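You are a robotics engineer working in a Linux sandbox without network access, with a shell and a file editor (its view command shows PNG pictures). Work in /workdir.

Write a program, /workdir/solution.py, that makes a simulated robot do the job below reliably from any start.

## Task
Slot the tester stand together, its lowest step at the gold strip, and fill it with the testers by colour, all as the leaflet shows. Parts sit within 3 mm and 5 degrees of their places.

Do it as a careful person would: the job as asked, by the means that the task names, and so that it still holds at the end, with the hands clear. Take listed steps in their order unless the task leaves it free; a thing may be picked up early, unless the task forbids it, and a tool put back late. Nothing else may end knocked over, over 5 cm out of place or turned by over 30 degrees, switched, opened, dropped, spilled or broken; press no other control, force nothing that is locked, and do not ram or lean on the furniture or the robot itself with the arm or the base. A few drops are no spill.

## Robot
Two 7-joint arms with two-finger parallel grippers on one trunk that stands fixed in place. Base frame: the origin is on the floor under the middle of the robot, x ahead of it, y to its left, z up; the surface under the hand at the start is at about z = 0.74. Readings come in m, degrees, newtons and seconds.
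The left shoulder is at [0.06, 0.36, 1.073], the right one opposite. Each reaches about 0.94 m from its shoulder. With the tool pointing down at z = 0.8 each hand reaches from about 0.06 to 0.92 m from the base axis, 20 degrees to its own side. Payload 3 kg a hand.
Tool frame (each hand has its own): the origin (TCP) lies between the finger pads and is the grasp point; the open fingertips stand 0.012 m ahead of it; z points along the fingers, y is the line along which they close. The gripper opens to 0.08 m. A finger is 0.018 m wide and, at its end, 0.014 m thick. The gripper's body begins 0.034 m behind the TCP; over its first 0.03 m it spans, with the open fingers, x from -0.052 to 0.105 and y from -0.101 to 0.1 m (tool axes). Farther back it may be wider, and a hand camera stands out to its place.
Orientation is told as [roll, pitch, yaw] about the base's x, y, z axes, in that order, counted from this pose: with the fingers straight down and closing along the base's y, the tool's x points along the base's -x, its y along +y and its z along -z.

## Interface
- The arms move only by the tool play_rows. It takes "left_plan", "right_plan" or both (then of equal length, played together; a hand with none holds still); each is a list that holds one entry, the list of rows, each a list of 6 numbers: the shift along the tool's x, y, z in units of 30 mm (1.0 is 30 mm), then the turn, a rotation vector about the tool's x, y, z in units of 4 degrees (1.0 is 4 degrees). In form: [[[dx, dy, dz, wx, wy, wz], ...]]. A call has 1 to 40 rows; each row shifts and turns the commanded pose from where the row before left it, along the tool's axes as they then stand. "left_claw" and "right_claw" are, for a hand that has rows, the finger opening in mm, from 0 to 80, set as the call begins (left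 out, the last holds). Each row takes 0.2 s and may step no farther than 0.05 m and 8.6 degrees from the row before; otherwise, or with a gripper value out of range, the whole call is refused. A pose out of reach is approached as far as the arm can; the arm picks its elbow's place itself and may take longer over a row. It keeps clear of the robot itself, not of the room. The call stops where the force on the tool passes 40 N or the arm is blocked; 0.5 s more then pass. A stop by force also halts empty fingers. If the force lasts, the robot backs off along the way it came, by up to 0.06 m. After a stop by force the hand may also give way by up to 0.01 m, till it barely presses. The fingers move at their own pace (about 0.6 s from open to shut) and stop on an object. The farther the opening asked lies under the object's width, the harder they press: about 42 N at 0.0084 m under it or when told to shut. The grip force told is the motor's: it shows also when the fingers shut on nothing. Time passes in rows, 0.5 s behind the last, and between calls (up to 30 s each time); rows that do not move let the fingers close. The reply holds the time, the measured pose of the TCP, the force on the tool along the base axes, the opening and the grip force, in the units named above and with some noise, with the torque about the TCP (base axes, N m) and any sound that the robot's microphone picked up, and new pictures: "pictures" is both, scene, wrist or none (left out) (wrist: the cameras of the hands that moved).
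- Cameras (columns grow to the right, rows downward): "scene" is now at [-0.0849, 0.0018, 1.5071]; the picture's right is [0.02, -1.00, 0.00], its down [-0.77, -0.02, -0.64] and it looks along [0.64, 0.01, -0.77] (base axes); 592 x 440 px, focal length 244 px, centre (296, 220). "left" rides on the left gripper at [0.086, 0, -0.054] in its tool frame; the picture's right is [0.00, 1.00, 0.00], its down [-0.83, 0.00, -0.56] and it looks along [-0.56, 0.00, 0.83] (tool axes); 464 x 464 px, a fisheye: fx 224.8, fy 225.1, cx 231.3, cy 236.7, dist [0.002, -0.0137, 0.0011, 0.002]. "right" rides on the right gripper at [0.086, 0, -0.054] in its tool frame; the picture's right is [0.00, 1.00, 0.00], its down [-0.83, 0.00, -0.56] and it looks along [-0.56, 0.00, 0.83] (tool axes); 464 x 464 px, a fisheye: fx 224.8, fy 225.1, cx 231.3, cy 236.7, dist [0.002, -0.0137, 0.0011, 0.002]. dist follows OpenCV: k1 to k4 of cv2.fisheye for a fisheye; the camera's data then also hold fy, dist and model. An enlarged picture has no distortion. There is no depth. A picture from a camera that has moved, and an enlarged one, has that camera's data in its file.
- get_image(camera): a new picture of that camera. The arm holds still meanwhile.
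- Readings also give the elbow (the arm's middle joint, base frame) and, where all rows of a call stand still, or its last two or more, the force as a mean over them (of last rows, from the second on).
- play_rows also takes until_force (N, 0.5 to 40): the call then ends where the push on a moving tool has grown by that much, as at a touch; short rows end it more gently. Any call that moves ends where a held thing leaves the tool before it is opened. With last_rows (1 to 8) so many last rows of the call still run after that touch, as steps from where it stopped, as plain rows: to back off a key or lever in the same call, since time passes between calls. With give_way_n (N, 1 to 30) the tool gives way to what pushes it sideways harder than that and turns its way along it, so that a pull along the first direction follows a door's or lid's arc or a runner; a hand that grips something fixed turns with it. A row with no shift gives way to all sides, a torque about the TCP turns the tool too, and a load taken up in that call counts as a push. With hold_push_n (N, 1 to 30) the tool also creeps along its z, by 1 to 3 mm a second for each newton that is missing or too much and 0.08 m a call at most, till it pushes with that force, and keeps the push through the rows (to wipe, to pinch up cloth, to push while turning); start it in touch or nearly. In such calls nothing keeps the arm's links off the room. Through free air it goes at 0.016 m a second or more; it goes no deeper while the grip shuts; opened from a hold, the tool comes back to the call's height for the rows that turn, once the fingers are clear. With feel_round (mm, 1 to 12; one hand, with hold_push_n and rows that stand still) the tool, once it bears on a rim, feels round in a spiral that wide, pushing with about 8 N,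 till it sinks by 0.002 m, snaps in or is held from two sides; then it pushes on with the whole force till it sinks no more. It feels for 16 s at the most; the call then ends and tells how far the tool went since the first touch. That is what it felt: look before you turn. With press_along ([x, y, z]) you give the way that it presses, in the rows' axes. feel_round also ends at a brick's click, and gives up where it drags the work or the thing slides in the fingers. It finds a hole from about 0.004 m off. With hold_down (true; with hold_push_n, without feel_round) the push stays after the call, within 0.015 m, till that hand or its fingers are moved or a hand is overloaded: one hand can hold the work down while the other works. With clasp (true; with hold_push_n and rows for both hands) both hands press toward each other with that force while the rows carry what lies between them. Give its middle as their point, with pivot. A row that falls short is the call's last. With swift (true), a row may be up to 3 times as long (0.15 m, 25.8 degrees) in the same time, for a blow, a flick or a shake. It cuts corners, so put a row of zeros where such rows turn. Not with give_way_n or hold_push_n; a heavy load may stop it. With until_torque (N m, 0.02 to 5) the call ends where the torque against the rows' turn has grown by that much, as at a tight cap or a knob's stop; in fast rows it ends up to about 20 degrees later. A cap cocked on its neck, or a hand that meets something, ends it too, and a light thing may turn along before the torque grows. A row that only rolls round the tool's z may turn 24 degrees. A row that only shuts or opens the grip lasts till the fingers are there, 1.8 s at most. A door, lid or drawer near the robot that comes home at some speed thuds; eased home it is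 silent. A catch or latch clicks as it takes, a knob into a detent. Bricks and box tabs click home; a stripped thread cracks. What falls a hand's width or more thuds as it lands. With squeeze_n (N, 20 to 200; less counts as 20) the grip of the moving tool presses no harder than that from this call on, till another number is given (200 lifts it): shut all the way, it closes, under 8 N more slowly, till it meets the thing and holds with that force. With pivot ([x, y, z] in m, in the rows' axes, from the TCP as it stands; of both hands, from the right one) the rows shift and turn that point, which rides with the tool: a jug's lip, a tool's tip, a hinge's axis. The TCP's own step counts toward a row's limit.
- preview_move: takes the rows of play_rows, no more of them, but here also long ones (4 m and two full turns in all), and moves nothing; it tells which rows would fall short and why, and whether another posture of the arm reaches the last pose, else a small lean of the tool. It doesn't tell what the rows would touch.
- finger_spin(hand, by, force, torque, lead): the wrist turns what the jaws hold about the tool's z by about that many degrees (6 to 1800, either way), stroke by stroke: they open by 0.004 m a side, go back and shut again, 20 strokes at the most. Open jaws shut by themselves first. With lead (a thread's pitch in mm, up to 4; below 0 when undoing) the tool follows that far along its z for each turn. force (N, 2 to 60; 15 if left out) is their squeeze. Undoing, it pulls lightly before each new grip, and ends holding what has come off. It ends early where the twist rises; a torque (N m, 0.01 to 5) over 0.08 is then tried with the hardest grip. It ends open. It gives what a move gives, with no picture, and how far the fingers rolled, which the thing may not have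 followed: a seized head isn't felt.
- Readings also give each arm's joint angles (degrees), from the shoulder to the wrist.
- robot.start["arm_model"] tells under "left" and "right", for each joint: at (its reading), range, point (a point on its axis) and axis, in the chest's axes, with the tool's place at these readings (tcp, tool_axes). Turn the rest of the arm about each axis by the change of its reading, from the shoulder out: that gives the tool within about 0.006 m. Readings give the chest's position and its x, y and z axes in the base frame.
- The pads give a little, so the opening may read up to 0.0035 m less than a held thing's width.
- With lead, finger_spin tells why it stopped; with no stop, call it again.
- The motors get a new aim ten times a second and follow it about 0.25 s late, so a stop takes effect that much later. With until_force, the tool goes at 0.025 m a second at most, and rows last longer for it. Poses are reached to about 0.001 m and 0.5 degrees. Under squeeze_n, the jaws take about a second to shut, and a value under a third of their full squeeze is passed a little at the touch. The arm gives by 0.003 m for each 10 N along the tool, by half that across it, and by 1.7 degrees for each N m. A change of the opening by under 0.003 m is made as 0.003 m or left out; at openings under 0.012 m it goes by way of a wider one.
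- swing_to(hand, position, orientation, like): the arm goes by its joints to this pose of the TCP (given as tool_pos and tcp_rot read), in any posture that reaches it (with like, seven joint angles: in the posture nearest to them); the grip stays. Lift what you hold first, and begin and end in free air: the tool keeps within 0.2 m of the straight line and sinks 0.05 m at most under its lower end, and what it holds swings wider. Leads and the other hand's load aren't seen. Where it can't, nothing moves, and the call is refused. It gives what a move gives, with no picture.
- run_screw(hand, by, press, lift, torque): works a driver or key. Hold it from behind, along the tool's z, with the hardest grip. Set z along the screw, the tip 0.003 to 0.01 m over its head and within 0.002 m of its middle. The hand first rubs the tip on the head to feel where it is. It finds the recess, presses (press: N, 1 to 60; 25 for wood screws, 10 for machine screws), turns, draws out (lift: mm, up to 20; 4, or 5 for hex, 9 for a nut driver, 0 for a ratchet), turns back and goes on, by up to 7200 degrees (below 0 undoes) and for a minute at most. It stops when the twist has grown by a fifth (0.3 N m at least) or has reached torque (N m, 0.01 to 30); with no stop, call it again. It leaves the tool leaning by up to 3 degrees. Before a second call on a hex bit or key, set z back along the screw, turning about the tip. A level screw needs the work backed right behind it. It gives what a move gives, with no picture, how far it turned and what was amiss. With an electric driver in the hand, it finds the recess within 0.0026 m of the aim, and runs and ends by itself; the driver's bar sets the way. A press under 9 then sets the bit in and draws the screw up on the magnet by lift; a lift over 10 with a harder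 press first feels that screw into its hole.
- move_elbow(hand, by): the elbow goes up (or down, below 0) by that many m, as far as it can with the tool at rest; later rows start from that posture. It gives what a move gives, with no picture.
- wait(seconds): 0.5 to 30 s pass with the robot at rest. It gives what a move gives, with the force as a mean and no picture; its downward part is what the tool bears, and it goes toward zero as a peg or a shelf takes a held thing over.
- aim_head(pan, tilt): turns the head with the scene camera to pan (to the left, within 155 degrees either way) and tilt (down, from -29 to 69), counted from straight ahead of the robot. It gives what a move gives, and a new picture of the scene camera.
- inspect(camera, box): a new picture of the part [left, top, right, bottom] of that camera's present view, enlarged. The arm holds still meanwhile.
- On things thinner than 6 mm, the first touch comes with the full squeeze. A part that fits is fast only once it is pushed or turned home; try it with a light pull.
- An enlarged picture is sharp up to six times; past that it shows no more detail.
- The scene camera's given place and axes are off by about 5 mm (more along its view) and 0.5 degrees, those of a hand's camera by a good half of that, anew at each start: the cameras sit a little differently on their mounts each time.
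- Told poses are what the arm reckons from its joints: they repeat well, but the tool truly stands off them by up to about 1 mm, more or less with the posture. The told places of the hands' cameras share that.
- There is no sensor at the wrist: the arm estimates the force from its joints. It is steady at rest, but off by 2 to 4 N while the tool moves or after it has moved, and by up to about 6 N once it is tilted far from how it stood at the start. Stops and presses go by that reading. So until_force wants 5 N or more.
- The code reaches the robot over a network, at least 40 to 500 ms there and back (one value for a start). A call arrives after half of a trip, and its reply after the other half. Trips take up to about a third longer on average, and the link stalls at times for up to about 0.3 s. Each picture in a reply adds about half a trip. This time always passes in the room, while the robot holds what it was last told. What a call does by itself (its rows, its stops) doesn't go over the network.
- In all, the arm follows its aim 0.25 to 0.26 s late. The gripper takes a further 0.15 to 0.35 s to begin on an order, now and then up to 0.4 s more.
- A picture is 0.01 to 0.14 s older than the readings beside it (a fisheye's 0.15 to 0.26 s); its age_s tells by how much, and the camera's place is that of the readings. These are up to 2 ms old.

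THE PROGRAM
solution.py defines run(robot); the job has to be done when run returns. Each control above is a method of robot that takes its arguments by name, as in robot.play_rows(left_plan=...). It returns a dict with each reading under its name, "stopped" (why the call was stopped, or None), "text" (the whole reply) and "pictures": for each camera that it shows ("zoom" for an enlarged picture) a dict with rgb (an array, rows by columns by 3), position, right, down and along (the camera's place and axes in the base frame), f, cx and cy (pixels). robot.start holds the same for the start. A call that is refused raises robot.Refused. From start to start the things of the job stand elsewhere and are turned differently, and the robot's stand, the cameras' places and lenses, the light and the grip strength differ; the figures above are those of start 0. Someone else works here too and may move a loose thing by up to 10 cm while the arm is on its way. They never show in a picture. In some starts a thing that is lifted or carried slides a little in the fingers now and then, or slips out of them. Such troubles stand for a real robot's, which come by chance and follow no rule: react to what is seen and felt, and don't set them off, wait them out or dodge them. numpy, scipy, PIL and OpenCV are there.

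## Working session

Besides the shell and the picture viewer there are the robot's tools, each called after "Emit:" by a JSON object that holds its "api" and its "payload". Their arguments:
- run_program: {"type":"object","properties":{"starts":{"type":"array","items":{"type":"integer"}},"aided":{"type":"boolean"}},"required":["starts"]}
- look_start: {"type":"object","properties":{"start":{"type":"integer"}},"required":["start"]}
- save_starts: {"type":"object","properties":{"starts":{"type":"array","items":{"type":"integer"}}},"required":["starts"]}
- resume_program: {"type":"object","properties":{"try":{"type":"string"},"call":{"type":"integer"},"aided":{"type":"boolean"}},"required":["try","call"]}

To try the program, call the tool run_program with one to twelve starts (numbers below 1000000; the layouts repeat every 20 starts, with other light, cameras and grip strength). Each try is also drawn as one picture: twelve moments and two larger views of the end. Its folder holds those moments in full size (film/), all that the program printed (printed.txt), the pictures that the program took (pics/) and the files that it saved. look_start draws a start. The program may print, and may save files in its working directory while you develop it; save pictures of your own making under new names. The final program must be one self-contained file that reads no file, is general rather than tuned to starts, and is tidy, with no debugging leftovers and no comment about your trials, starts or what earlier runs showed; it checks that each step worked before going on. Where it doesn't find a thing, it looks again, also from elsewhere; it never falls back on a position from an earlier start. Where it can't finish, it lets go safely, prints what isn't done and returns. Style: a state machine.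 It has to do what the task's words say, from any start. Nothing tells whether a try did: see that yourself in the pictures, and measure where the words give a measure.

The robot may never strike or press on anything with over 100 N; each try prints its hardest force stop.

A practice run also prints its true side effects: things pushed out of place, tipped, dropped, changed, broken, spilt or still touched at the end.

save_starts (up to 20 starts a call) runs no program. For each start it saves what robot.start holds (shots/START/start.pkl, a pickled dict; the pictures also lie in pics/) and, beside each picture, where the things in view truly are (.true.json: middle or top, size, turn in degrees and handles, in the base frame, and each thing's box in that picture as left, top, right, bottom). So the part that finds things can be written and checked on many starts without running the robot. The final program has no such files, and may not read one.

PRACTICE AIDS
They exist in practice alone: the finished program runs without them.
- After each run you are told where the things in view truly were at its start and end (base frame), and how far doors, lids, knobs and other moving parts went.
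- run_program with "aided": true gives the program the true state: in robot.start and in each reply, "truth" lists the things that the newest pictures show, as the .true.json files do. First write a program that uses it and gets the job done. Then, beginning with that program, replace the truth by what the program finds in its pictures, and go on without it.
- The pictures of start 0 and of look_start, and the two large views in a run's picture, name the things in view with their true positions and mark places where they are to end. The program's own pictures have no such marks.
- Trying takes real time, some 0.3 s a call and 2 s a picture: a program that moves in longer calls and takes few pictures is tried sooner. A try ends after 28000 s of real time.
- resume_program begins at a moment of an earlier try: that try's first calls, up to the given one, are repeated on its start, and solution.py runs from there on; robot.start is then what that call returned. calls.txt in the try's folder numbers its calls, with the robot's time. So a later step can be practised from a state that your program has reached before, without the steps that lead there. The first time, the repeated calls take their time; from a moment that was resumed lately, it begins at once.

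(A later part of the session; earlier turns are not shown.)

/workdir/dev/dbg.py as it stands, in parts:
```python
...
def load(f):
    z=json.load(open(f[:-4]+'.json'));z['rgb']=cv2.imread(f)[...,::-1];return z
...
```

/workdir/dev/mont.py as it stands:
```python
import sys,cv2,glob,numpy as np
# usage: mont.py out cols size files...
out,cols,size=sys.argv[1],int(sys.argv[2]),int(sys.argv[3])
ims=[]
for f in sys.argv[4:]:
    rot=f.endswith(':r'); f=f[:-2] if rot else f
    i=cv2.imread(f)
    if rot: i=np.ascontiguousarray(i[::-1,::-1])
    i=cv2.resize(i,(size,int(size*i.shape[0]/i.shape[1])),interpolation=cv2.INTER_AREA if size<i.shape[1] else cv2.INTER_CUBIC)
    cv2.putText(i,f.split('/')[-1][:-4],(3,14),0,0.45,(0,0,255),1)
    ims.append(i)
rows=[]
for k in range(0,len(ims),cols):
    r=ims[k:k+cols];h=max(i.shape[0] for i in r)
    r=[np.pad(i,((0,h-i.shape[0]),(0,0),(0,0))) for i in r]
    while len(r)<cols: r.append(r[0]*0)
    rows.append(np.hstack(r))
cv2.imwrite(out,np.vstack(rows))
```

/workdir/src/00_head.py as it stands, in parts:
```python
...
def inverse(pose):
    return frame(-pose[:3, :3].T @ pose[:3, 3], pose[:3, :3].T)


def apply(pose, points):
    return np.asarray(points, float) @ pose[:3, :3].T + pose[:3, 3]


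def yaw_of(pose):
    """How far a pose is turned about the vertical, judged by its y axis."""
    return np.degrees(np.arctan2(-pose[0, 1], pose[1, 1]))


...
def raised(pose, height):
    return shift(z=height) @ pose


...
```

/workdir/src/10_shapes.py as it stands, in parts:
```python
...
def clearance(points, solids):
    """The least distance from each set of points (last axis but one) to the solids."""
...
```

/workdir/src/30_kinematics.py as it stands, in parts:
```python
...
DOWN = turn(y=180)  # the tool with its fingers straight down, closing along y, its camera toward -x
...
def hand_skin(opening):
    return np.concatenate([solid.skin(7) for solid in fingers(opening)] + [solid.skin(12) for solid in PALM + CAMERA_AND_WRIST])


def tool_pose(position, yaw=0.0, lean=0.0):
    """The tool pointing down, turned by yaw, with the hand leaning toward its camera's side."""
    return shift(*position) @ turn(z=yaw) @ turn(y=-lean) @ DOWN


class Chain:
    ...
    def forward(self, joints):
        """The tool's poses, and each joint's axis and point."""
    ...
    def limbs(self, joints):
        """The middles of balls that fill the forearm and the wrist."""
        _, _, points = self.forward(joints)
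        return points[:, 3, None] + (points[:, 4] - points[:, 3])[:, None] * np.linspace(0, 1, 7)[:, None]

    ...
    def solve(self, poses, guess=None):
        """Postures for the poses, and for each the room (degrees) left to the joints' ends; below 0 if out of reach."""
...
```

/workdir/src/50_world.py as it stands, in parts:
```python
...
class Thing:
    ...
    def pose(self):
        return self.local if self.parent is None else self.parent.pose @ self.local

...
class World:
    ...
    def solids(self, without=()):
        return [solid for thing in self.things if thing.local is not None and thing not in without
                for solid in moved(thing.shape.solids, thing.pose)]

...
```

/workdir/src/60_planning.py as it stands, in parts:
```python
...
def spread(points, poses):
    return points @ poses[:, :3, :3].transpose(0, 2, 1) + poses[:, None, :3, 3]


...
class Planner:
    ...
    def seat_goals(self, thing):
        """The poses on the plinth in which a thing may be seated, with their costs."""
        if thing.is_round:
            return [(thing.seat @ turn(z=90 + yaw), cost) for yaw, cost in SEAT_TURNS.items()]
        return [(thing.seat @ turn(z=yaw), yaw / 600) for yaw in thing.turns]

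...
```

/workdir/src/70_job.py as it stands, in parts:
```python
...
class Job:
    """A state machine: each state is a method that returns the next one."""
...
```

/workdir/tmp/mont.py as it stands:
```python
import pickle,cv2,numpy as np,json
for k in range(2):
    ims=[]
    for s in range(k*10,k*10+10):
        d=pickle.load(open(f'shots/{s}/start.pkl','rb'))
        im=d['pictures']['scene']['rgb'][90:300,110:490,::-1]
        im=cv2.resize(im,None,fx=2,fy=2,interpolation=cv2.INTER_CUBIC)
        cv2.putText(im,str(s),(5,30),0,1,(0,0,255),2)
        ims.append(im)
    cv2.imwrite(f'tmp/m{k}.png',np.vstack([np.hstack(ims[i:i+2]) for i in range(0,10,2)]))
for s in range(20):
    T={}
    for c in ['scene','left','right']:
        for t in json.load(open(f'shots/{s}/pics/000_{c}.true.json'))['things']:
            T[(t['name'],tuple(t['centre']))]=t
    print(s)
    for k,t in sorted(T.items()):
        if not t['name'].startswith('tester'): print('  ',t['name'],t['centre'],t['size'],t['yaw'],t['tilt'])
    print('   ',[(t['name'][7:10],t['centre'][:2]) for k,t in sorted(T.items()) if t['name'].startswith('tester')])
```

```bash
cd /workdir; cat > dev/lg.sh <<'E'
#!/bin/bash
# lg.sh RUN START FROM TO [width]: the log between two calls
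awk -v a=$3 -v b=$4 '{n=substr($2,2)+0} n>=a && n<=b' /workdir/runs/$1_start$2/log.txt | sed 's/stops so far: [0-9]*, the hardest at [0-9]* N//; s/  */ /g' | cut -c1-${5:-150}
E
chmod +x dev/lg.sh; dev/lg.sh 019 100 225 240; python3 - <<'E'
import pickle,numpy as np,glob
np.set_printoptions(precision=1,suppress=True)
f=sorted(glob.glob('runs/019_start100/job_*.pkl'))
S=pickle.load(open([x for x in f if int(x[-7:-4])<=230][-1],'rb'))
print(S['things']['teal spray'][0][:3,3])
E
```

```text
388.0 #225 play_ r 2 [552.9 135.8 846.1] [ -0.2 -19.9 -120.1] F [-0.2 -1.4 0.9] gap 31.3 
390.1 #226 play_ r 1 {'until_force': 10} [553. 135.7 810. ] [ -0.2 -19.9 -120.1] F [-0.2 -1.6 1.3] gap 31.3 
391.2 #227 play_ r 1 {'right_claw': 0.0} [553.1 135.7 810.1] [ -0.2 -19.9 -120.1] F [-0.1 -1.8 1.9] gap 18.3 
392.4 #228 play_ r 3 [552.6 135.7 834.4] [ -0.2 -19.9 -120.1] F [ 0.3 -1.7 -2.3] gap 18.3 
392.4 #228 STATE put teal spray right turn 240 grip [0] seating True
395.1 #229 play_ r 6 [ 552.5 134.7 1073.4] [ 0.1 -19.9 -120.1] F [-0.3 0.4 -0.8] gap 18.3 right hand out of reach, approached as far as the arm can: r
395.1 #230 REFUSED swing_to it found no way there; nothing moved
395.1 #230 STATE recover
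395.1 #230 STATE failed teal spray
395.1 #230 STATE choose
395.1 #230 STATE put teal spray right turn 0 grip [0] seating True
396.2 #231 play_ r 1 [ 551.3 133.8 1077.4] [ 0.1 -20. -120.1] F [-0.1 0.2 -1.6] gap 18.3 right hand out of reach, approached as far as the arm can: ro
396.2 #232 REFUSED swing_to it found no way there; nothing moved
396.2 #232 STATE recover
396.2 #232 STATE failed teal spray
396.2 #232 STATE choose
396.2 #232 STATE put teal spray right turn 0 grip [0] seating True
397.2 #233 play_ r 1 [ 550.7 133.4 1081.4] [ 0.1 -19.8 -120.1] F [-0.7 0.3 -1.6] gap 18.3 right hand out of reach, approached as far as the arm can: r
397.2 #234 REFUSED swing_to it found no way there; nothing moved
397.2 #234 STATE recover
397.2 #234 STATE failed teal spray
397.2 #234 STATE choose
397.2 #234 STATE put teal spray right turn 0 grip [0] seating True
398.3 #235 play_ r 1 [ 549.3 131.4 1088.5] [ 0.1 -19.8 -120.1] F [-0.8 -0.1 -1.4] gap 18.3 right hand out of reach, approached as far as the arm can: 
398.3 #236 REFUSED swing_to it found no way there; nothing moved
398.3 #236 STATE recover
398.3 #236 STATE failed teal spray
398.3 #236 STATE choose
398.3 #236 STATE put teal spray right turn 0 grip [0] seating True
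402.1 #237 play_ r 1 [ 548.1 129.3 1096.5] [ -0.1 -19.4 -120.1] F [ 0. -0.6 -1.6] gap 18.3 
402.1 #238 REFUSED swing_to it found no way there; nothing moved
402.1 #238 STATE recover
402.1 #238 STATE failed teal spray
402.1 #238 STATE choose
402.1 #238 STATE put teal spray right turn 0 grip [0] seating True
402.1 #239 REFUSED swing_to it found no way there; nothing moved
402.1 #239 STATE recover
402.1 #239 STATE failed teal spray
402.1 #239 STATE choose
402.1 #239 STATE put teal spray right turn 0 grip [0] seating True
402.1 #240 REFUSED swing_to it found no way there; nothing moved
402.1 #240 STATE recover
402.1 #240 STATE failed teal spray
402.1 #240 STATE choose
402.1 #240 STATE put teal spray right turn 0 grip [0] seating True
[23.9 -0.  65.9]
```

```bash
cd /workdir; dev/lg.sh 019 109 222 236 130; python3 dev/mont.py tmp/m.jpg 2 780 runs/019_start109/ov_{227,230,233,235}.jpg 2>&1 | tail -1; ls runs/019_start109/ov_2[23]*
```

```text
416.3 #222 swing r 0 [ 611.7 -421. 1091.9] [-0.8 0.3 42. ] F [ 1.5 -2.4 1.3] gap 5.9 
419.2 #223 swing r 0 [ 662.9 14.7 1029. ] [ -0.1 -19.8 0.8] F [ 0. -1. 1.5] gap 5.9 
420.2 #224 play_ r 2 [ 662.8 14.5 1029.1] [ -0.1 -19.8 0.8] F [-0.2 -0.8 1.4] gap 5.9 
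420.2 #224 LOOK right 224
420.2 #224 fit SIGN pr 1.2 d [1.1 0.5 0.1 0.2 0.3 0.2] q 0.72 53
420.2 #224 fit SIGN pr 5 d [ 0.1 0.3 1.9 0.1 0.3 -0. ] q 0.65 75
420.2 #224 fit SIGN pr 5 d [-3.5 -0.4 -0.8 -0.2 0.8 0.1] q 0.64 111
420.2 #224 fit SIGN pr 10 d [ 3.3 -0. 13.4 -0.1 1.5 0.2] q 0.69 83
420.2 #224 fit group21 pr 5.0 d [ 0.3 -0.6 -0. -0. 0. -0.4] q 0.71 1171
420.2 #224 fit group21 pr 1.2 d [ 0.1 0. 0. -0. 0. 0. ] q 0.72 1170
421.8 #225 play_ r 2 [ 662.8 15. 1023.3] [ -0.1 -20.2 0.8] F [2.7 2.1 3.7] gap 5.8 
423.2 #226 play_ r 1 {'until_force': 9} [ 662.6 15. 1004.3] [ -0.1 -20.2 0.8] F [1. 2.3 2.3] gap 5.8 
424.2 #227 play_ r 2 [ 662.6 15. 1003.9] [ -0.1 -20.2 0.8] F [1. 2.5 2.4] gap 5.8 
424.2 #227 LOOK right 227
424.2 #227 fit SIGN pr 1.2 d [0.8 0.4 0.2 0.2 0.2 0.1] q 0.60 56
424.2 #227 fit SIGN pr 5 d [-1. 0.2 -0.5 0. 0.5 -0. ] q 0.52 70
424.2 #227 fit SIGN pr 5 d [-4. -0.2 -2.7 -0.1 0.4 -0.1] q 0.63 89
424.2 #227 fit SIGN pr 10 d [ 1.9 0.6 6.2 0.3 -1.3 -0.3] q 0.78 79
424.2 #227 SLID header sign [ 3.9 0.6 11.8 0.3 -1.3 -0.3]
424.2 #227 fit group21 pr 5.0 d [-0. 0. -0. -0. -0. -0.] q 0.72 1206
424.2 #227 fit group21 pr 1.2 d [-0.2 -0.1 -0.3 -0. -0. 0. ] q 0.72 1208
425.8 #228 play_ r 2 [ 661.4 14.9 1007.4] [ -0.1 -18.7 -0.1] F [0.6 1. 1.2] gap 5.8 
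428.2 #229 play_ r 1 {'until_force': 9} [661.1 15.4 964.1] [ -0.1 -19.2 0.1] F [-0.5 0.8 5.1] gap 5.9 
429.2 #230 play_ r 2 [661.2 15.3 964.1] [ -0.1 -19.2 0.1] F [-0.3 1. 5.9] gap 5.9 
429.2 #230 LOOK right 230
429.2 #230 fit SIGN pr 1.2 d [-0.4 -0.2 -0.4 -0.1 -0.2 0. ] q 0.61 84
429.2 #230 fit SIGN pr 5 d [-1.5 -0.2 -3.5 -0. -0.7 0. ] q 0.73 94
429.2 #230 fit SIGN pr 5 d [ 2.7 -0. -2.5 0.1 -0.2 0.7] q 0.38 71
429.2 #230 fit SIGN pr 10 d [ 6.8 0.7 4.2 0.8 -3.1 0.2] q 0.30 102
429.2 #230 SLID header sign [ 0.5 -0.2 2.1 -0. -0.7 0. ]
429.2 #230 SLIDE header sign r True end-home [-0.3 0.5 -1.5] miss 0.2 fails 0
430.7 #231 play_ r 1 {'right_claw': 14.0} [661.2 15.1 963.2] [ -0.1 -18.7 0.1] F [ 1.1 -0.6 5.3] gap 13.9 
430.7 #231 STATE check
432.3 #232 play_ r 5 [ 661.4 15.1 1017.9] [ -0.1 -18.7 0.1] F [-0.2 0.4 3.9] gap 13.9 
432.3 #232 LOOK right 232
432.3 #232 fit group22 pr 5.0 d [ 0.1 0. -0. -0. 0. -0.1] q 0.69 1313
432.3 #232 fit SIGN pr 1.5 d [-0.9 0. 3.2 0.5 0.6 -0.2] q 0.96 168
432.3 #232 SEATED header sign True h 4.6
432.3 #232 STATE choose
432.3 #232 STATE take pink spray left turn 240 grip [1] seating True
435.0 #233 swing r 0 [ 615.2 -401.4 1107.2] [-5.9 -7.5 -0.8] F [ 1.7 -0.4 3.8] gap 13.9 
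437.0 #234 swing r 0 [ 359.5 -599.9 1130.3] [ 0. -0.2 -0.2] F [1.8 2.2 2.8] gap 13.9 
440.5 #235 swing l 0 [426.6 386. 860.2] [ -0.1 -27.8 -120.1] F [-0.5 -1.4 1.2] gap 34.9 
442.2 #236 play_ l 3 {'left_claw': 31.5} [426.6 386.2 860.2] [ -0.1 -27.8 -120.1] F [-0.6 -1.3 1.2] gap 31.9 
442.2 #236 LOOK left 236
442.2 #236 fit SPRAY pr 5.0 d [-1.3 -2.9 0. 0. -0. 0. ] q 0.68 162
442.2 #236 fit SPRAY pr 5.0 d [-1.1 -0.3 -0. 0. 0. 0. ] q 0.69 164
442.2 #236 fit SPRAY pr 5.0 d [-1.6 -5.1 0. 0. 0. 0. ] q 0.65 142
442.2 #236 fit DROPPER pr 5.0 d [ 1.6 -4.3 -0. -0. -0. 0. ] q 0.50 139
AttributeError: 'NoneType' object has no attribute 'shape'
runs/019_start109/ov_220.jpg
runs/019_start109/ov_224.jpg
runs/019_start109/ov_227.jpg
runs/019_start109/ov_230.jpg
runs/019_start109/ov_232.jpg
runs/019_start109/ov_236.jpg
```

```bash
cd /workdir; python3 dev/mont.py tmp/m.jpg 2 700 runs/019_start109/ov_{224,227,230,232}.jpg
```

```text
(no output)
```

View /workdir/tmp/m.jpg

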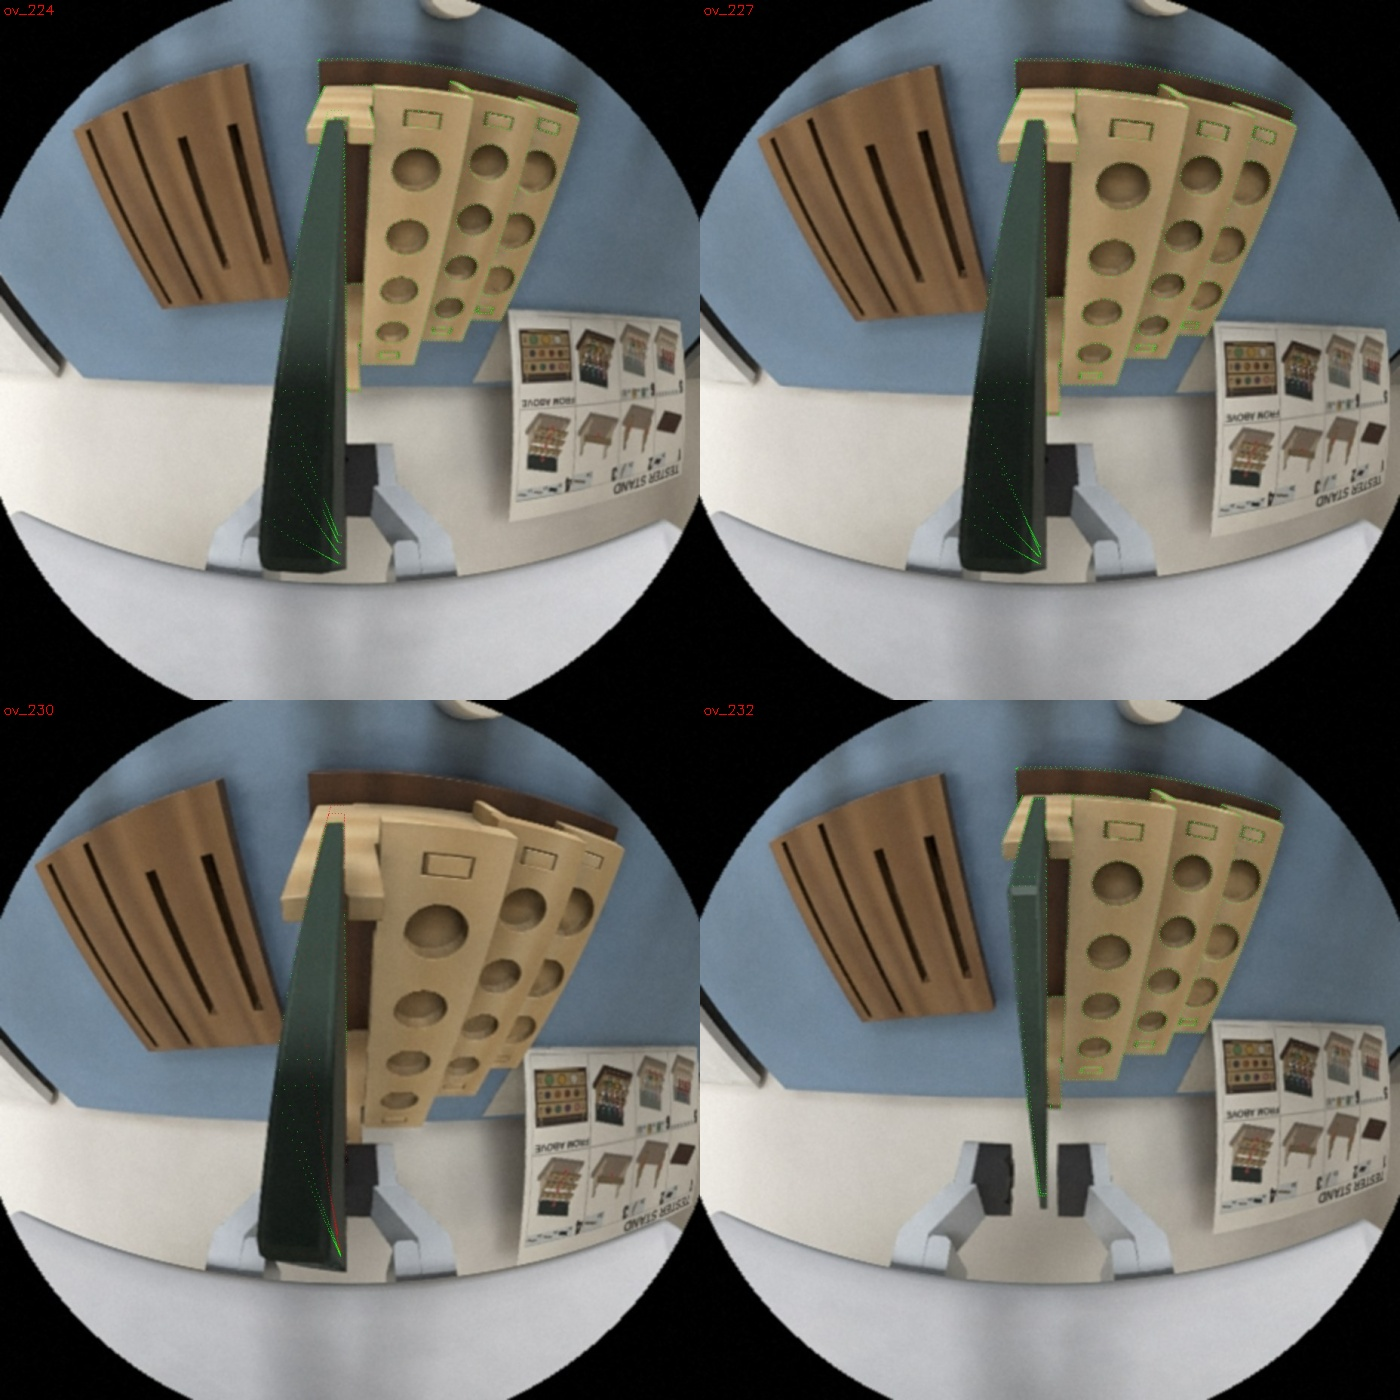

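```bash
cd /workdir; dev/lg.sh 019 104 96 124 120 | grep -v "pr 5 \|pr 10\|pr 16"; echo; dev/lg.sh 019 101 141 144 330 | grep -v fit
```

```text
210.7 #96 play_ r 5 {'right_claw': 35.0} [572.7 213.4 859.6] [ 0. -0.1 89.8] F [ 0.5 -0.7 -1.1] gap 34.7 
210.7 #96 LOOK right 96
210.7 #96 fit group1 pr 5.0 d [-0.5 -0.2 0. 0. -0. -0. ] q 0.99 356
210.7 #96 fit group1 pr 5.0 d [-0.5 -0.9 0. -0. -0. -0.1] q 1.00 318
210.7 #96 fit group1 pr 5.0 d [-0.5 -0.2 0. 0. -0. 0. ] q 0.99 369
210.7 #96 fit DROPPER pr 5.0 d [-2.3 0.7 -0. 0. -0. 0. ] q 0.76 186
213.1 #97 play_ r 4 [572.4 213.3 793.6] [ 0. -0.2 89.8] F [0. 0. 0.] gap 34.7 
215.7 #98 play_ r 1 {'until_force': 10} [572.6 213.4 764.1] [ 0. -0.1 89.8] F [ 0.6 0.5 -0.1] gap 34.7 STOP the force on
217.3 #99 play_ r 3 [572.7 212.9 860.4] [ 0. -0.1 89.8] F [-0.2 -0.3 -1.3] gap 34.7 
217.3 #99 STATE failed pot shelf
217.3 #99 STATE choose
217.3 #99 STATE take pot shelf right turn 0 grip [0] seating True
218.8 #100 play_ r 3 {'right_claw': 35.0} [572.6 213.2 860.3] [ 0. -0.1 89.8] F [-0.8 -0.6 -1. ] gap 34.7 
218.8 #100 LOOK right 100
218.8 #100 fit group1 pr 5.0 d [ 0.4 -13. -0. 0. 0. 0. ] q 0.31 356
218.8 #100 fit group0 pr 1 d [-0. -0.1 0. 0. 0. -0. ] q 1.00 96
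218.8 #100 fit group0 pr 1 d [ 0.8 0.4 -0. -0. -0. -0. ] q 0.04 128
218.8 #100 find pot shelf True [522.3 200.2 740. -0. ] near
218.8 #100 fit group1 pr 5.0 d [ 0.2 -0.3 0. -0. 0. -0. ] q 1.00 318
218.8 #100 fit group1 pr 5.0 d [ 0.2 -0.4 0. 0. -0. -0. ] q 0.99 374
218.8 #100 fit DROPPER pr 5.0 d [ 0.2 -0.4 -0. 0. -0. 0. ] q 0.76 188
218.8 #100 STATE failed pot shelf
218.8 #100 STATE choose
218.8 #100 STATE take pot shelf right turn 0 grip [1] seating True
221.3 #101 swing r 0 [554.7 200.2 860.3] [ 0. -0.2 89.8] F [ 0.8 -0.4 0. ] gap 34.7 
222.8 #102 play_ r 3 {'right_claw': 35.0} [554.1 199.8 860.1] [ 0. -0.1 89.8] F [ 0.5 -0.4 -0.6] gap 34.7 
222.8 #102 LOOK right 102
222.8 #102 fit group1 pr 5.0 d [-0. 0.3 0. 0. 0. -0.1] q 0.99 356
222.8 #102 fit group1 pr 5.0 d [ 0. 0.2 0. 0. -0. -0. ] q 1.00 318
222.8 #102 fit group1 pr 5.0 d [-0. 0.3 0. 0. -0. 0. ] q 0.99 353
222.8 #102 fit DROPPER pr 5.0 d [ 0.1 0.7 -0. 0. -0. 0. ] q 0.73 188
225.2 #103 play_ r 4 [554.6 200.6 793.4] [ 0. -0.1 89.8] F [-0.4 -0.2 0.2] gap 34.7 
227.6 #104 play_ r 1 {'until_force': 10} [554.4 200.3 756.5] [ 0. -0.1 89.8] F [1. 0.6 0.8] gap 34.7 
229.1 #105 play_ r 1 {'right_claw': 0.0} [554.4 200.3 756.7] [ 0. -0.1 89.8] F [1.2 0.6 0.4] gap 25.9 
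230.6 #106 play_ r 3 [554.1 200.2 781.7] [ 0. -0.1 89.8] F [-0.6 -0.1 -2.6] gap 25.9 
230.6 #106 STATE put pot shelf right turn 0 grip [1] seating True
232.6 #107 play_ r 4 [554.3 199.9 955.6] [ 0. 0. 89.8] F [ 0.8 0.3 -2.5] gap 25.9 
235.3 #108 swing r 0 [ 527.1 -109.4 955.8] [ 0. -0.2 3.7] F [-0.4 1.1 -1.5] gap 25.9 
236.6 #109 play_ r 2 [ 527.1 -108.9 955.7] [ 0. -0.2 3.8] F [-0.4 1.2 -1.4] gap 25.9 
236.6 #109 LOOK right 109
236.6 #109 fit POT_SHELF pr 1.2 d [ 0.8 -0.2 -1.3 -0. -0.3 0.2] q 0.83 306
236.6 #109 fit group18 pr 5.0 d [0.6 0.4 0. 0. 0. 0.1] q 0.79 733
236.6 #109 fit group18 pr 1.2 d [ 0. -0.1 0.6 0. -0. -0. ] q 0.80 700
239.3 #110 play_ r 5 [ 528. -108.5 848.4] [0.1 0.2 3.8] F [ 0.2 -0.2 -0.9] gap 25.9 
241.1 #111 play_ r 1 {'until_force': 9} [ 527.6 -109. 827.5] [0.1 0.4 3.8] F [ 0.7 -0.4 -1.1] gap 25.9 
242.4 #112 play_ r 2 [ 527.7 -109. 827.8] [0.1 0.3 3.8] F [ 0.7 -0.3 -1.1] gap 25.9 
242.4 #112 LOOK right 112
242.4 #112 fit POT_SHELF pr 1.2 d [ 0.6 -0.1 -1.5 0.1 0.6 0.1] q 0.83 306
242.4 #112 fit group18 pr 5.0 d [ 0.2 -0. 0. -0. 0. 0. ] q 0.68 465
242.4 #112 fit group18 pr 1.2 d [-0.7 -0.5 1.2 0. -0. 0. ] q 0.74 466
244.9 #113 play_ r 2 [ 528. -109.1 820.8] [-0.1 -0.7 3.9] F [ 0.3 0.9 -0.4] gap 25.9 
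246.5 #114 play_ r 1 {'until_force': 9} [ 527.3 -108.7 812.9] [ 0. -0.7 3.9] F [ 1.2 1.2 -1.3] gap 25.9 STOP the force o
247.8 #115 play_ r 2 [ 527.3 -108.7 813. ] [-0.1 -0.7 3.9] F [ 0.8 1.2 -1.2] gap 25.9 
247.8 #115 LOOK right 115
247.8 #115 fit POT_SHELF pr 1.2 d [ 0.7 -0.3 -1.6 -0.1 0.7 0.2] q 0.88 305
247.8 #115 SLIDE pot shelf r False end-home [-0.1 -0.1 10.6] miss 10.8 fails 2
249.9 #116 play_ r 4 [ 527.5 -108.8 845.4] [-0.1 -0.7 3.9] F [-0.9 1. -1.9] gap 25.9 
249.9 #116 STATE failed pot shelf
249.9 #116 STATE choose
249.9 #116 STATE put pot shelf right turn 0 grip [0] seating True
251.3 #117 play_ r 2 [ 527.1 -108.9 893.6] [-0.1 -0.6 3.8] F [ 1. -0.8 -1.7] gap 25.9 
252.4 #118 swing r 0 [ 528.5 -108.9 894.6] [-0.1 -0.7 3.8] F [ 0.4 -0.6 -1.8] gap 25.9 
253.7 #119 play_ r 2 [ 528.5 -109. 894.2] [-0.1 -0.7 3.8] F [ 0.4 -0.6 -1.8] gap 25.9 
253.7 #119 LOOK right 119
253.7 #119 fit POT_SHELF pr 1.2 d [ 0.8 -0.1 -1.5 -0.1 1.1 0.2] q 0.84 306
253.7 #119 fit group18 pr 5.0 d [-0.4 -0.2 0. -0. 0. -0. ] q 0.79 553
253.7 #119 fit group18 pr 1.2 d [-0.1 -0.2 1.1 0. -0. -0. ] q 0.82 552
256.0 #120 play_ r 3 [ 527.7 -108.7 849.1] [-0.1 -1.2 3.9] F [ 0. 0.3 -1.2] gap 25.9 
257.8 #121 play_ r 1 {'until_force': 9} [ 527.7 -108.9 828.2] [-0.1 -1.1 3.9] F [-0.6 -0.3 -1.3] gap 25.9 
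259.1 #122 play_ r 2 [ 527.8 -108.9 828.4] [-0.1 -1.2 3.9] F [-0.6 -0.3 -1.2] gap 25.9 
259.1 #122 LOOK right 122
259.1 #122 fit POT_SHELF pr 1.2 d [ 0.7 -0.3 -1.8 0. 0.9 0.2] q 0.81 305
259.1 #122 fit group18 pr 5.0 d [ 0.7 0. 0. -0. 0. 0.1] q 0.64 471
259.1 #122 fit group18 pr 1.2 d [-0.6 -0.4 1.1 0. -0. -0. ] q 0.73 469
261.6 #123 play_ r 2 [ 527.9 -108.8 820.5] [-0.1 -1.2 3.9] F [ 0.3 -0.4 -0.5] gap 25.9 
263.6 #124 play_ r 1 {'until_force': 9} [ 527.7 -108.9 802.6] [-0.1 -1. 4. ] F [-0.1 0.3 0.6] gap 25.9 STOP the force on

303.7 #141 play_ l 4 [726.6 415.2 793. ] [ -0.1 -0.1 -89.3] F [-1. -0.3 0.7] gap 33.9 
306.0 #142 play_ l 1 {'until_force': 10} [726.7 415. 757.3] [ -0.1 -0.1 -89.2] F [-0.3 -0.9 2.5] gap 33.9 
307.3 #143 play_ l 1 {'left_claw': 0.0} [726.5 414.9 757.5] [ -0.2 -0.1 -89.3] F [ 0.4 -1.6 1. ] gap 25.8 STOP the force on the tool passed its limit at 40 N (the readings are from after the stop) 
308.8 #144 play_ l 3 [726.8 415.7 782.3] [ 0. -0.1 -89.2] F [-0.8 -1. -1.1] gap 25.8
308.8 #144 STATE put pot shelf left turn 180 grip [0] seating True
```

```bash
cd /workdir; dev/lg.sh 019 110 21 125 112 | grep -v "pr 5 \|pr 10\|pr 16\|fit [SDP]\|group1 \|swing\|LOOK\|choose\|recover" | cut -d' ' -f2- | sed 's/play_ //' | head -90
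```

```text
43.9 #21 r 2 [668.2 0.7 936.2] [ 0. 9.9 148.8] F [-0.1 -1.5 -1.4] gap 80.0 
43.9 #21 camera [ 2.5 -0.6 -5. -0.1 0.3 0.1] [689.3 -12.4 766. 91.3] q 0.99
43.9 #21 camera [ 0.1 -2. -0.2 -0.1 0. 0.1] [689.3 -12.4 766. 91.3] q 0.94
43.9 #21 find rack True [ 596.2 -287.9 760. 11.8] 
43.9 #21 find leaflet True [731.3 393.9 740. 0.9] 
43.9 #21 find pot shelf True [572.7 283.8 740. -3. ] 
43.9 #21 find middle shelf True [583.4 392.5 740. 0.1] 
43.9 #21 find top shelf True [566.8 187.3 740. -7.1] 
43.9 #21 find pink spray True [416.8 410.8 740. 0. ] 
43.9 #21 find purple spray True [328. -39.7 740. 0. ] 
43.9 #21 find teal spray True [620.4 500.4 740. 0. ] 
43.9 #21 find black spray True [ 328.2 -199.3 740. 0. ] 
43.9 #21 find brown dropper True [371.8 118.4 740. 0. ] 
43.9 #21 find red dropper True [ 400.3 -144.2 740. 0. ] 
43.9 #21 find orange dropper True [410.6 318.8 740. 0. ] 
43.9 #21 find blue dropper True [374.4 24.4 740. 0. ] 
43.9 #21 find white pot True [443.7 29.2 740. 0. ] 
43.9 #21 find yellow pot True [325.6 271.8 740. 0. ] 
43.9 #21 find green pot True [ 371.3 -281.8 740. 0. ] 
43.9 #21 STATE look_for 
43.9 #21 workplace [609.3 -12.4 766. 91.3]
43.9 #21 STATE draw_plinth
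64.2 #25 l 3 {'left_claw': 80.0} [702.1 94.7 886.4] [ 0. 34.9 -88.7] F [ 1.1 0.4 -0.7] gap 80.0 
66.4 #26 l 5 [702.6 94.5 788. ] [ 0. 34.9 -88.7] F [ 1.9 -1.3 -1.2] gap 80.0 
68.0 #27 l 1 {'until_force': 8} [702.9 94.1 777.1] [ 0.4 34.9 -88.5] F [0.9 0.5 1.8] gap 80.0 STOP the fo
69.3 #28 l 3 [703.3 94. 777. ] [ 0.2 35. -88.7] F [-0.3 1.9 6.7] gap 79.8 
70.6 #29 l 3 [703.4 93.9 776.9] [ 0.2 35. -88.9] F [-3. 3.5 12.9] gap 80.0 
71.9 #30 l 3 [698.8 93.9 776.9] [ 0.1 34.9 -88.9] F [-0.3 1.7 15. ] gap 79.4 
73.2 #31 l 3 [690.6 93.7 777.2] [ 0.1 34.9 -88.9] F [ 5.5 0.5 11.2] gap 79.4 
74.5 #32 l 3 [690.6 93.6 777.1] [ 0.1 34.9 -88.8] F [ 5.1 1. 13.6] gap 79.4 
75.7 #33 l 3 [683.4 93.5 776.9] [ 0.1 34.8 -88.8] F [11.3 -1.4 17.4] gap 79.2 
77.0 #34 l 3 [674.5 93.4 777.1] [ 0.2 34.9 -88.7] F [ 6.2 -0.9 15.3] gap 79.2 
78.3 #35 l 3 [667.4 93.4 777. ] [ 0.1 34.8 -88.6] F [10.9 -0.2 12.7] gap 78.8 
79.7 #36 l 3 [663. 93.5 777. ] [ 0.1 34.8 -88.5] F [ 1.3 -1.5 -0.8] gap 80.0 STOP the force on the tool p
79.7 #36 STATE draw_plinth
80.8 #37 l 1 [662.2 94. 802. ] [ 0. 34.7 -88.5] F [ 1.8 0.2 -2.4] gap 80.0
83.4 #39 l 3 {'left_claw': 80.0} [703. 94. 885.9] [ 0.1 35.1 -89. ] F [ 0.2 -2.2 -1.4] gap 80.0
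85.4 #40 l 5 [698.6 94.6 788.2] [ 0.2 35.1 -88.4] F [-0.2 1.5 0.3] gap 80.0
87.1 #41 l 1 {'until_force': 8} [698.8 94.3 777.2] [ 0.1 35.1 -88.5] F [1.9 2. 1.7] gap 80.0 STOP the for
88.4 #42 l 3 [698.8 94.3 777.1] [ 0.1 35.1 -88.5] F [-1.7 3.8 9.5] gap 80.0
89.7 #43 l 3 [698.8 94.3 777. ] [ 0.1 35.2 -88.5] F [-3.9 5. 14.1] gap 80.0
90.9 #44 l 3 [694.2 94.4 777. ] [ 0.1 35. -88.4] F [ 4.3 2.6 11.7] gap 79.2
92.2 #45 l 3 [686.9 94. 777.1] [ 0.1 34.9 -88.3] F [ 2.1 -1.5 16.8] gap 79.0
93.6 #46 l 3 [681.9 93.8 776.9] [ 0.1 35. -88.3] F [ 2. -0.1 0.7] gap 80.0 STOP the force on the tool pas
93.6 #46 STATE draw_plinth
94.7 #47 l 1 [682.3 93.8 801.4] [ 0. 34.9 -88.3] F [ 0.5 0.2 -1.3] gap 80.0
97.0 #49 l 3 {'left_claw': 80.0} [698.8 94.7 886.6] [ 0.1 35. -88.3] F [ 2. -0.2 -1.6] gap 80.0
99.1 #50 l 5 [697.4 95.2 788.1] [ 0.1 35. -88.3] F [ 2.4 -1.8 0.5] gap 80.0
#51 l 1 {'until_force': 8} [697.8 94.4 777. ] [ 0.1 35. -88.3] F [ 0.7 0.7 -0.6] gap 80.0 STOP the f
#52 l 3 [698. 94.4 777. ] [ 0.1 35. -88.3] F [-0.8 2.6 9.1] gap 79.8
#53 l 3 [698. 94.4 776.9] [ 0.1 35.1 -88.3] F [-2.9 3.8 13.4] gap 79.8
#54 l 3 [692.7 94.1 776.9] [ 0.1 34.9 -88.2] F [ 5.5 1.6 11.7] gap 79.6
#55 l 3 [686.4 93.9 777. ] [ 0.1 34.9 -88.2] F [ 8.7 0.9 13.9] gap 79.2
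#56 l 3 [678.4 94. 777.1] [ 0.2 34.9 -88. ] F [13.7 -0.6 10.5] gap 78.8
#57 l 3 [678.3 94. 777. ] [ 0.2 34.9 -88. ] F [11.4 0.6 15.4] gap 79.0
#58 l 3 [673.2 94.1 776.9] [ 0.1 35. -87.8] F [-0.1 0.9 2.4] gap 80.0 STOP the force on the tool pas
#58 STATE draw_plinth
#59 l 1 [672.7 94.7 801.2] [ 0.2 34.9 -87.9] F [ 0.3 -1.3 -1.8] gap 80.0
#61 l 3 {'left_claw': 80.0} [697.6 94.6 886.6] [ 0.1 34.9 -88.2] F [ 2.2 -0.3 -2.1] gap 80.0
#62 l 5 [693.3 95.2 788.3] [ 0.1 35.1 -87.6] F [ 0.2 -0.7 -1.2] gap 80.0
#63 l 1 {'until_force': 8} [693.6 94.9 777.3] [ 0.1 35. -87.7] F [ 1.8 -1.2 1.9] gap 80.0 STOP the f
#64 l 3 [693.8 94.9 777. ] [ 0.2 35.1 -87.8] F [-2.2 0.5 9.4] gap 80.0
#65 l 3 [693.8 94.9 776.9] [ 0.2 35.1 -87.8] F [-1.6 1.1 13.1] gap 80.0
#66 l 3 [688.6 94.7 776.8] [ 0.1 35. -87.8] F [ 6.4 0.6 11.2] gap 79.4
#67 l 3 [688.6 94.6 776.8] [ 0.2 35.1 -87.8] F [ 4. 1.7 14.1] gap 79.4
#68 l 3 [681.4 94.4 776.8] [ 0.1 35. -87.6] F [ 8.3 1.5 14.3] gap 79.4
#69 l 3 [674.6 94.6 776.9] [ 0.1 34.9 -87.4] F [12. -2.2 15.5] gap 79.0
#70 l 3 [666.4 94.2 776.9] [ 0.2 34.8 -87.2] F [13.8 -1.9 11.7] gap 78.8
#71 l 3 [661.9 94.8 777.2] [ 0. 34.8 -87.1] F [ 0.7 1. -0.4] gap 80.0 STOP the force on the tool pas
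#71 STATE draw_plinth
#72 l 1 [660.9 94.8 801.3] [ -0.1 34.8 -87.2] F [1.4 1.3 0.5] gap 80.0
#74 l 3 {'left_claw': 80.0} [693.8 95.2 885.9] [ 0. 35.1 -87.7] F [ 0.3 -2.2 -1.4] gap 80.0
#75 l 5 [686.4 96. 788.5] [ -0.1 35.2 -87.3] F [-0.7 0.4 -1.9] gap 80.0
#76 l 1 {'until_force': 8} [686.9 95.5 777.2] [ 0. 35.2 -87.3] F [ 2.4 -3.1 -0.3] gap 80.0 STOP the 
#77 l 3 [687.3 95.5 776.9] [ 0.1 35.2 -87.1] F [1.1 0.5 9.9] gap 80.0
#78 l 3 [687.3 95.5 776.9] [ 0.1 35.2 -87.1] F [ 0.6 -0.7 11.7] gap 80.0
#79 l 3 [683.4 95.3 777. ] [ 0.2 35. -87. ] F [11.6 0.5 14.4] gap 79.2
#80 l 3 [674.1 95.1 777. ] [ 0.1 35. -87. ] F [ 9.4 -2.3 10.9] gap 79.0
#81 l 3 [674. 95. 776.9] [ 0.2 35. -87. ] F [ 6.9 -0.8 15.9] gap 79.2
#82 l 3 [668.1 94.7 776.9] [ 0.1 34.9 -86.9] F [ 6.9 -3.5 21.5] gap 78.7
#83 l 3 [659.2 94.8 777.1] [ 0.2 34.9 -86.6] F [ 9.9 -1.5 12.5] gap 79.0
#84 l 3 [651. 94.6 776.8] [ 0.2 34.8 -86.5] F [ 9.2 -1.5 14.7] gap 79.2
#85 l 3 [645.3 94.6 777.1] [ 0.2 34.7 -86.4] F [15.9 -2. 15. ] gap 78.7
#86 l 3 [633.6 93.8 777. ] [ 0.2 34.9 -86.5] F [ 6.5 -0.2 18.4] gap 79.4
#87 l 3 [627.8 93.5 777. ] [ 0.2 34.7 -86.4] F [13.9 -4.2 13.3] gap 78.7
#88 l 3 [620.3 94.1 777. ] [ 0.2 34.7 -86.3] F [14.9 -4.1 15.4] gap 78.5
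#89 l 6 [619.1 94.6 796.8] [ 0.2 34.5 -86. ] F [ 1.3 -1.6 0.2] gap 80.0
#90 l 5 [618.7 94.6 897. ] [ 0.2 34.5 -86. ] F [ 2. 1.4 -0.5] gap 80.0
#90 STATE draw_plinth
#92 l 3 {'left_claw': 80.0} [665. 101.1 885.9] [ 0. 34.8 94.1] F [-1.5 -1.8 -2.5] gap 80.0
```

```bash
cd /workdir; dev/lg.sh 019 104 374 382 150 | grep -v "fit\|choose\|recover"; echo; dev/lg.sh 019 108 277 284 150 | grep -v "fit\|choose\|recover"; echo; dev/lg.sh 019 111 305 312 150| grep -v "fit\|choose\|recover"; grep -c "swing" runs/019_*/log.txt | tr '\n' ' '; grep -h "out of reach" runs/019_*/log.txt | cut -c1-260 | head
```

```text
793.1 #374 play_ r 2 [524.1 -76.8 923.6] [ 0.1 -19.6 15.9] F [-0.4 0.7 -1.2] gap 47.4 
796.1 #375 swing r 0 [ 359.8 -599.9 1129.7] [-0.3 0. 0.1] F [ 0.2 1.3 -0.2] gap 47.4 
799.6 #376 swing l 0 [ 666.5 210.7 1082.6] [ 7.6 -5.2 1.6] F [ 1.7 -2.1 0.7] gap 32.0 
799.6 #377 REFUSED swing_to it found no way there; nothing moved
799.6 #377 STATE failed green pot
799.6 #377 STATE take green pot left turn 345 grip [0] seating True
799.6 #378 REFUSED swing_to it found no way there; nothing moved
799.6 #378 STATE failed green pot
799.6 #378 STATE take green pot left turn 300 grip [0] seating True
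799.6 #379 REFUSED swing_to it found no way there; nothing moved
799.6 #379 STATE failed green pot
799.6 #379 STATE take green pot right turn 150 grip [0] seating True
804.7 #380 swing l 0 [ 358.8 601.6 1129.9] [-0.1 0.1 0.1] F [-0.2 -0.8 -0.6] gap 32.0 
808.9 #381 swing r 0 [ 345.8 -375.6 860.4] [ 0.1 -20. 150.2] F [ 0.6 -1.7 -0.5] gap 47.4 
810.5 #382 play_ r 3 {'right_claw': 52.5} [ 345.6 -375.8 859.8] [ 0.1 -20. 150.1] F [ 0.9 -1.3 -0.7] gap 52.4 
810.5 #382 LOOK right 382

536.5 #277 play_ r 1 {'right_claw': 26.5} [599.1 -8.2 891.6] [ -0.7 -20. 17.7] F [-0.4 0. 2. ] gap 26.1 
536.5 #277 STATE check
538.2 #278 play_ r 5 [599. -7.8 946.5] [ -0.7 -20. 17.7] F [ 0.1 -0.9 0.5] gap 26.1 
538.2 #278 LOOK right 278
538.2 #278 SEATED red dropper True h -1.2
538.2 #278 STATE take orange dropper right turn 15 grip [0] seating True
540.1 #279 play_ r 1 [599. -7.8 959.7] [ -0.6 -20. 17.6] F [ 0.2 -1. 2.5] gap 26.1 
540.1 #280 REFUSED swing_to it found no way there; nothing moved
540.1 #280 STATE failed orange dropper
540.1 #280 STATE take orange dropper right turn 60 grip [0] seating True
543.6 #281 swing r 0 [368.6 348.8 959.7] [ 0.1 -20.2 59.7] F [-0.3 -0.2 -0.5] gap 26.1 
546.1 #282 play_ r 5 {'right_claw': 31.5} [367.6 349.6 860.4] [ 0.1 -20.2 60.2] F [ 0. -1.9 0.5] gap 31.2 
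546.1 #282 LOOK right 282
547.6 #283 play_ r 2 [366.5 348.3 846.7] [ 0.1 -20.2 60.2] F [-0.7 -0.4 0.3] gap 31.2 
549.8 #284 play_ r 1 {'until_force': 10} [366.4 348.1 809.2] [ 0.1 -20.1 60.2] F [ 0.5 -0.9 0.4] gap 31.2 

561.5 #305 play_ l 1 {'left_claw': 26.5} [560. -0.4 892. ] [ -0.4 -19.7 10.8] F [-2.1 -1.2 0.6] gap 26.8 
561.5 #305 STATE check
563.2 #306 play_ l 5 [559.6 -0.4 947.2] [ -0.4 -19.7 10.8] F [-0.3 -0.4 1.9] gap 26.8 
563.2 #306 LOOK left 306
563.2 #306 SEATED blue dropper True h -0.7
563.2 #306 STATE take white pot left turn 0 grip [0] seating True
565.1 #307 play_ l 1 [559.5 -0.3 959.9] [ -0.4 -19.7 10.8] F [-1.9 0.9 1.6] gap 26.8 
565.1 #308 REFUSED swing_to it found no way there; nothing moved
565.1 #308 STATE failed white pot
565.1 #308 STATE take white pot left turn 345 grip [0] seating True
568.3 #309 swing l 0 [ 348.3 -343.5 860.2] [ 0.1 -19.8 -15.1] F [ 0.5 -0.9 0.5] gap 26.8 
570.7 #310 play_ l 3 {'left_claw': 52.5} [ 348.3 -343.4 860.2] [ 0.1 -19.8 -15.1] F [ 0.6 -1.5 1. ] gap 52.8 
570.7 #310 LOOK left 310
572.4 #311 play_ l 4 [ 349.1 -342.4 807.2] [ 0.1 -19.8 -15.1] F [-0.8 -1.7 0.6] gap 52.8 
574.5 #312 play_ l 1 {'until_force': 10} [ 348.8 -342.3 771.2] [ 0. -19.8 -15.1] F [-0.5 -0.4 0.9] gap 52.8 
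runs/019_start100/log.txt:72 runs/019_start101/log.txt:76 runs/019_start102/log.txt:76 runs/019_start103/log.txt:58 runs/019_start104/log.txt:84 runs/019_start105/log.txt:75 runs/019_start106/log.txt:73 runs/019_start107/log.txt:102 runs/019_start108/log.txt:77 runs/019_start109/log.txt:76 runs/019_start110/log.txt:79 runs/019_start111/log.txt:72 395.1 #229     play_ r 6  [ 552.5  134.7 1073.4] [   0.1  -19.9 -120.1] F [-0.3  0.4 -0.8] gap 18.3  right hand out of reach, approached as far as the arm can: row 6 (row 6: the arm is stretched; short by 0.011 m and 0.0 degrees)
396.2 #231     play_ r 1  [ 551.3  133.8 1077.4] [   0.1  -20.  -120.1] F [-0.1  0.2 -1.6] gap 18.3  right hand out of reach, approached as far as the arm can: row 1 (row 1: the arm is stretched; short by 0.02 m and 0.0 degrees)
397.2 #233     play_ r 1  [ 550.7  133.4 1081.4] [   0.1  -19.8 -120.1] F [-0.7  0.3 -1.6] gap 18.3  right hand out of reach, approached as far as the arm can: row 1 (row 1: the arm is stretched; short by 0.015 m and 0.0 degrees)
398.3 #235     play_ r 1  [ 549.3  131.4 1088.5] [   0.1  -19.8 -120.1] F [-0.8 -0.1 -1.4] gap 18.3  right hand out of reach, approached as far as the arm can: row 1 (row 1: the arm is stretched; short by 0.009 m and 0.0 degrees)
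```

```bash
cd /workdir; cat > tmp/st.py <<'E'
# load a Job from a job_###.pkl (offline)
exec(open('/workdir/dev/dbg.py').read())
np.set_printoptions(precision=1,suppress=True,linewidth=200)
class R:
    class Refused(Exception): pass
def set_arm(a,pose,gap=None):
    j=a.chain.solve([pose])[0][0]; ang=Rotation.from_matrix((pose@inverse(DOWN))[:3,:3]).as_euler('xyz',degrees=True)
    a.link.reply=dict(a.link.reply,**{a.side+'_tool_pos':pose[:3,3]/1000,a.side+'_tcp_rot':ang,a.side+'_joint angles':j}); a.aim=pose
    if gap is not None: a.link.reply[a.side+'_finger_gap']=gap/1000
def job_of(d,n):
    st=pickle.load(open(f'/workdir/runs/{d}/job_{n:03d}.pkl','rb')); s=int(d.split('start')[1])%20
    r=R(); r.start=pickle.load(open(f'/workdir/shots/{s}/start.pkl','rb')); r.start.update(st['start']); J=Job(r)
    nm=lambda p:getattr(p,'name',getattr(p,'side',None)); P={nm(x):x for x in J.world.things+J.arms}; P[None]=None
    for k,(l,p,f) in st['things'].items(): P[k].local,P[k].parent,P[k].grasped=l,P[p],l
    for a,c,m in zip(J.arms,st['corr'],st['aim']): a.camera_correction=c; set_arm(a,m)
    J.scene_correction,J.world.table,J.workplace=st['scene'],st['table'],st['workplace']
    return J,P
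E
cat > tmp/t4.py <<'E'
exec(open('/workdir/tmp/st.py').read())
J,N=job_of('019_start100',230); W=J.world; a=J.right; t=N['teal spray']
set_arm(a,tool_pose((552.6,135.7,834.4),-120.1,20),18.3)
goal=raised(W.plinth.pose@J.planner.seat_goals(t)[0][0],48)@inverse(t.local)
print(goal[:3,3],yaw_of(goal),a.joints)
for h in (960,1000,1050):
    s,e=(raised(p,max(0,h-p[2,3])) for p in (a.aim,goal))
    f,rf=a.chain.solve([s],a.joints); l,rl=a.chain.solve([e]); f,l=f[0],l[0]; print(h,f,rf,l,rl)
    sh=np.linspace(0,1,9); j=f+sh[:,None]*(l-f); T=a.chain.forward(j)[0]; print(T[:,:3,3].T)
    skin=np.concatenate([hand_skin(18)[::3],apply(t.local,t.shape.skin)]); sk=spread(skin,T); so=W.solids([t])
    print(clearance(sk,so),sk[...,2].min(1)-740,clearance(a.chain.limbs(j),so)-58)
E
python3 tmp/t4.py
```

```text
[618.9  19.7 972.1] 82.54233444310488 [  43.2   57.1    5.3   62.5   -9.    80.2 -190. ]
960 [  43.4   49.4    5.6   57.7   -8.4   92.8 -191.1] [17.9] [ 29.3  22.5   2.9 106.7  22.3  39.9 -66.6] [67.3]
[[552.6 560.1 567.8 576.  584.7 593.7 602.7 611.4 618.9]
 [135.7 132.7 127.2 118.7 106.9  91.5  71.9  48.1  19.7]
 [960.  958.8 958.8 959.9 961.7 964.2 966.9 969.6 972.1]]
[30.7 18.5 17.9 16.3  3.7 -2.2 -2.8 -1.7 23. ] [149.8 147.8 147.5 148.5 150.3 152.7 155.6 158.7 162. ] [142. 142. 142. 142. 142. 142. 142. 142. 142.]
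1000 [  43.7   48.8    5.5   52.8   -8.3   98.1 -191.6] [17.4] [ 29.5  20.3   2.4 105.7  21.3  43.1 -65.2] [68.3]
[[ 552.6  561.1  569.5  578.   586.7  595.5  604.1  612.1  618.9]
 [ 135.7  133.3  128.   119.7  107.9   92.3   72.6   48.5   19.7]
 [1000.   997.7  996.4  996.1  996.4  997.2  998.3  999.3 1000. ]]
[44.2 39.6 34.3 25.8 15.8  6.5 -2.7  0.2 27.5] [189.8 186.7 185.  184.7 185.  185.8 187.  188.3 189.9] [142. 142. 142. 142. 142. 142. 142. 142. 142.]
1050 [  44.6   51.     4.8   41.6   -8.   107.  -192.7] [11.6] [ 29.7  17.1   1.8 102.9  19.8  48.9 -62.9] [71.1]
[[ 552.6  563.8  574.   583.4  592.3  600.5  607.9  614.3  618.9]
 [ 135.7  134.3  129.7  121.6  109.8   93.9   73.7   49.    19.7]
 [1050.  1049.2 1048.9 1049.1 1049.6 1050.2 1050.7 1050.7 1050. ]]
[45.9 48.2 45.7 37.8 26.  10.4  4.9  5.4 28.1] [239.8 238.1 237.5 237.6 238.2 238.7 239.3 239.7 239.9] [142. 142. 142. 142. 142. 142. 142. 142. 142.]
```

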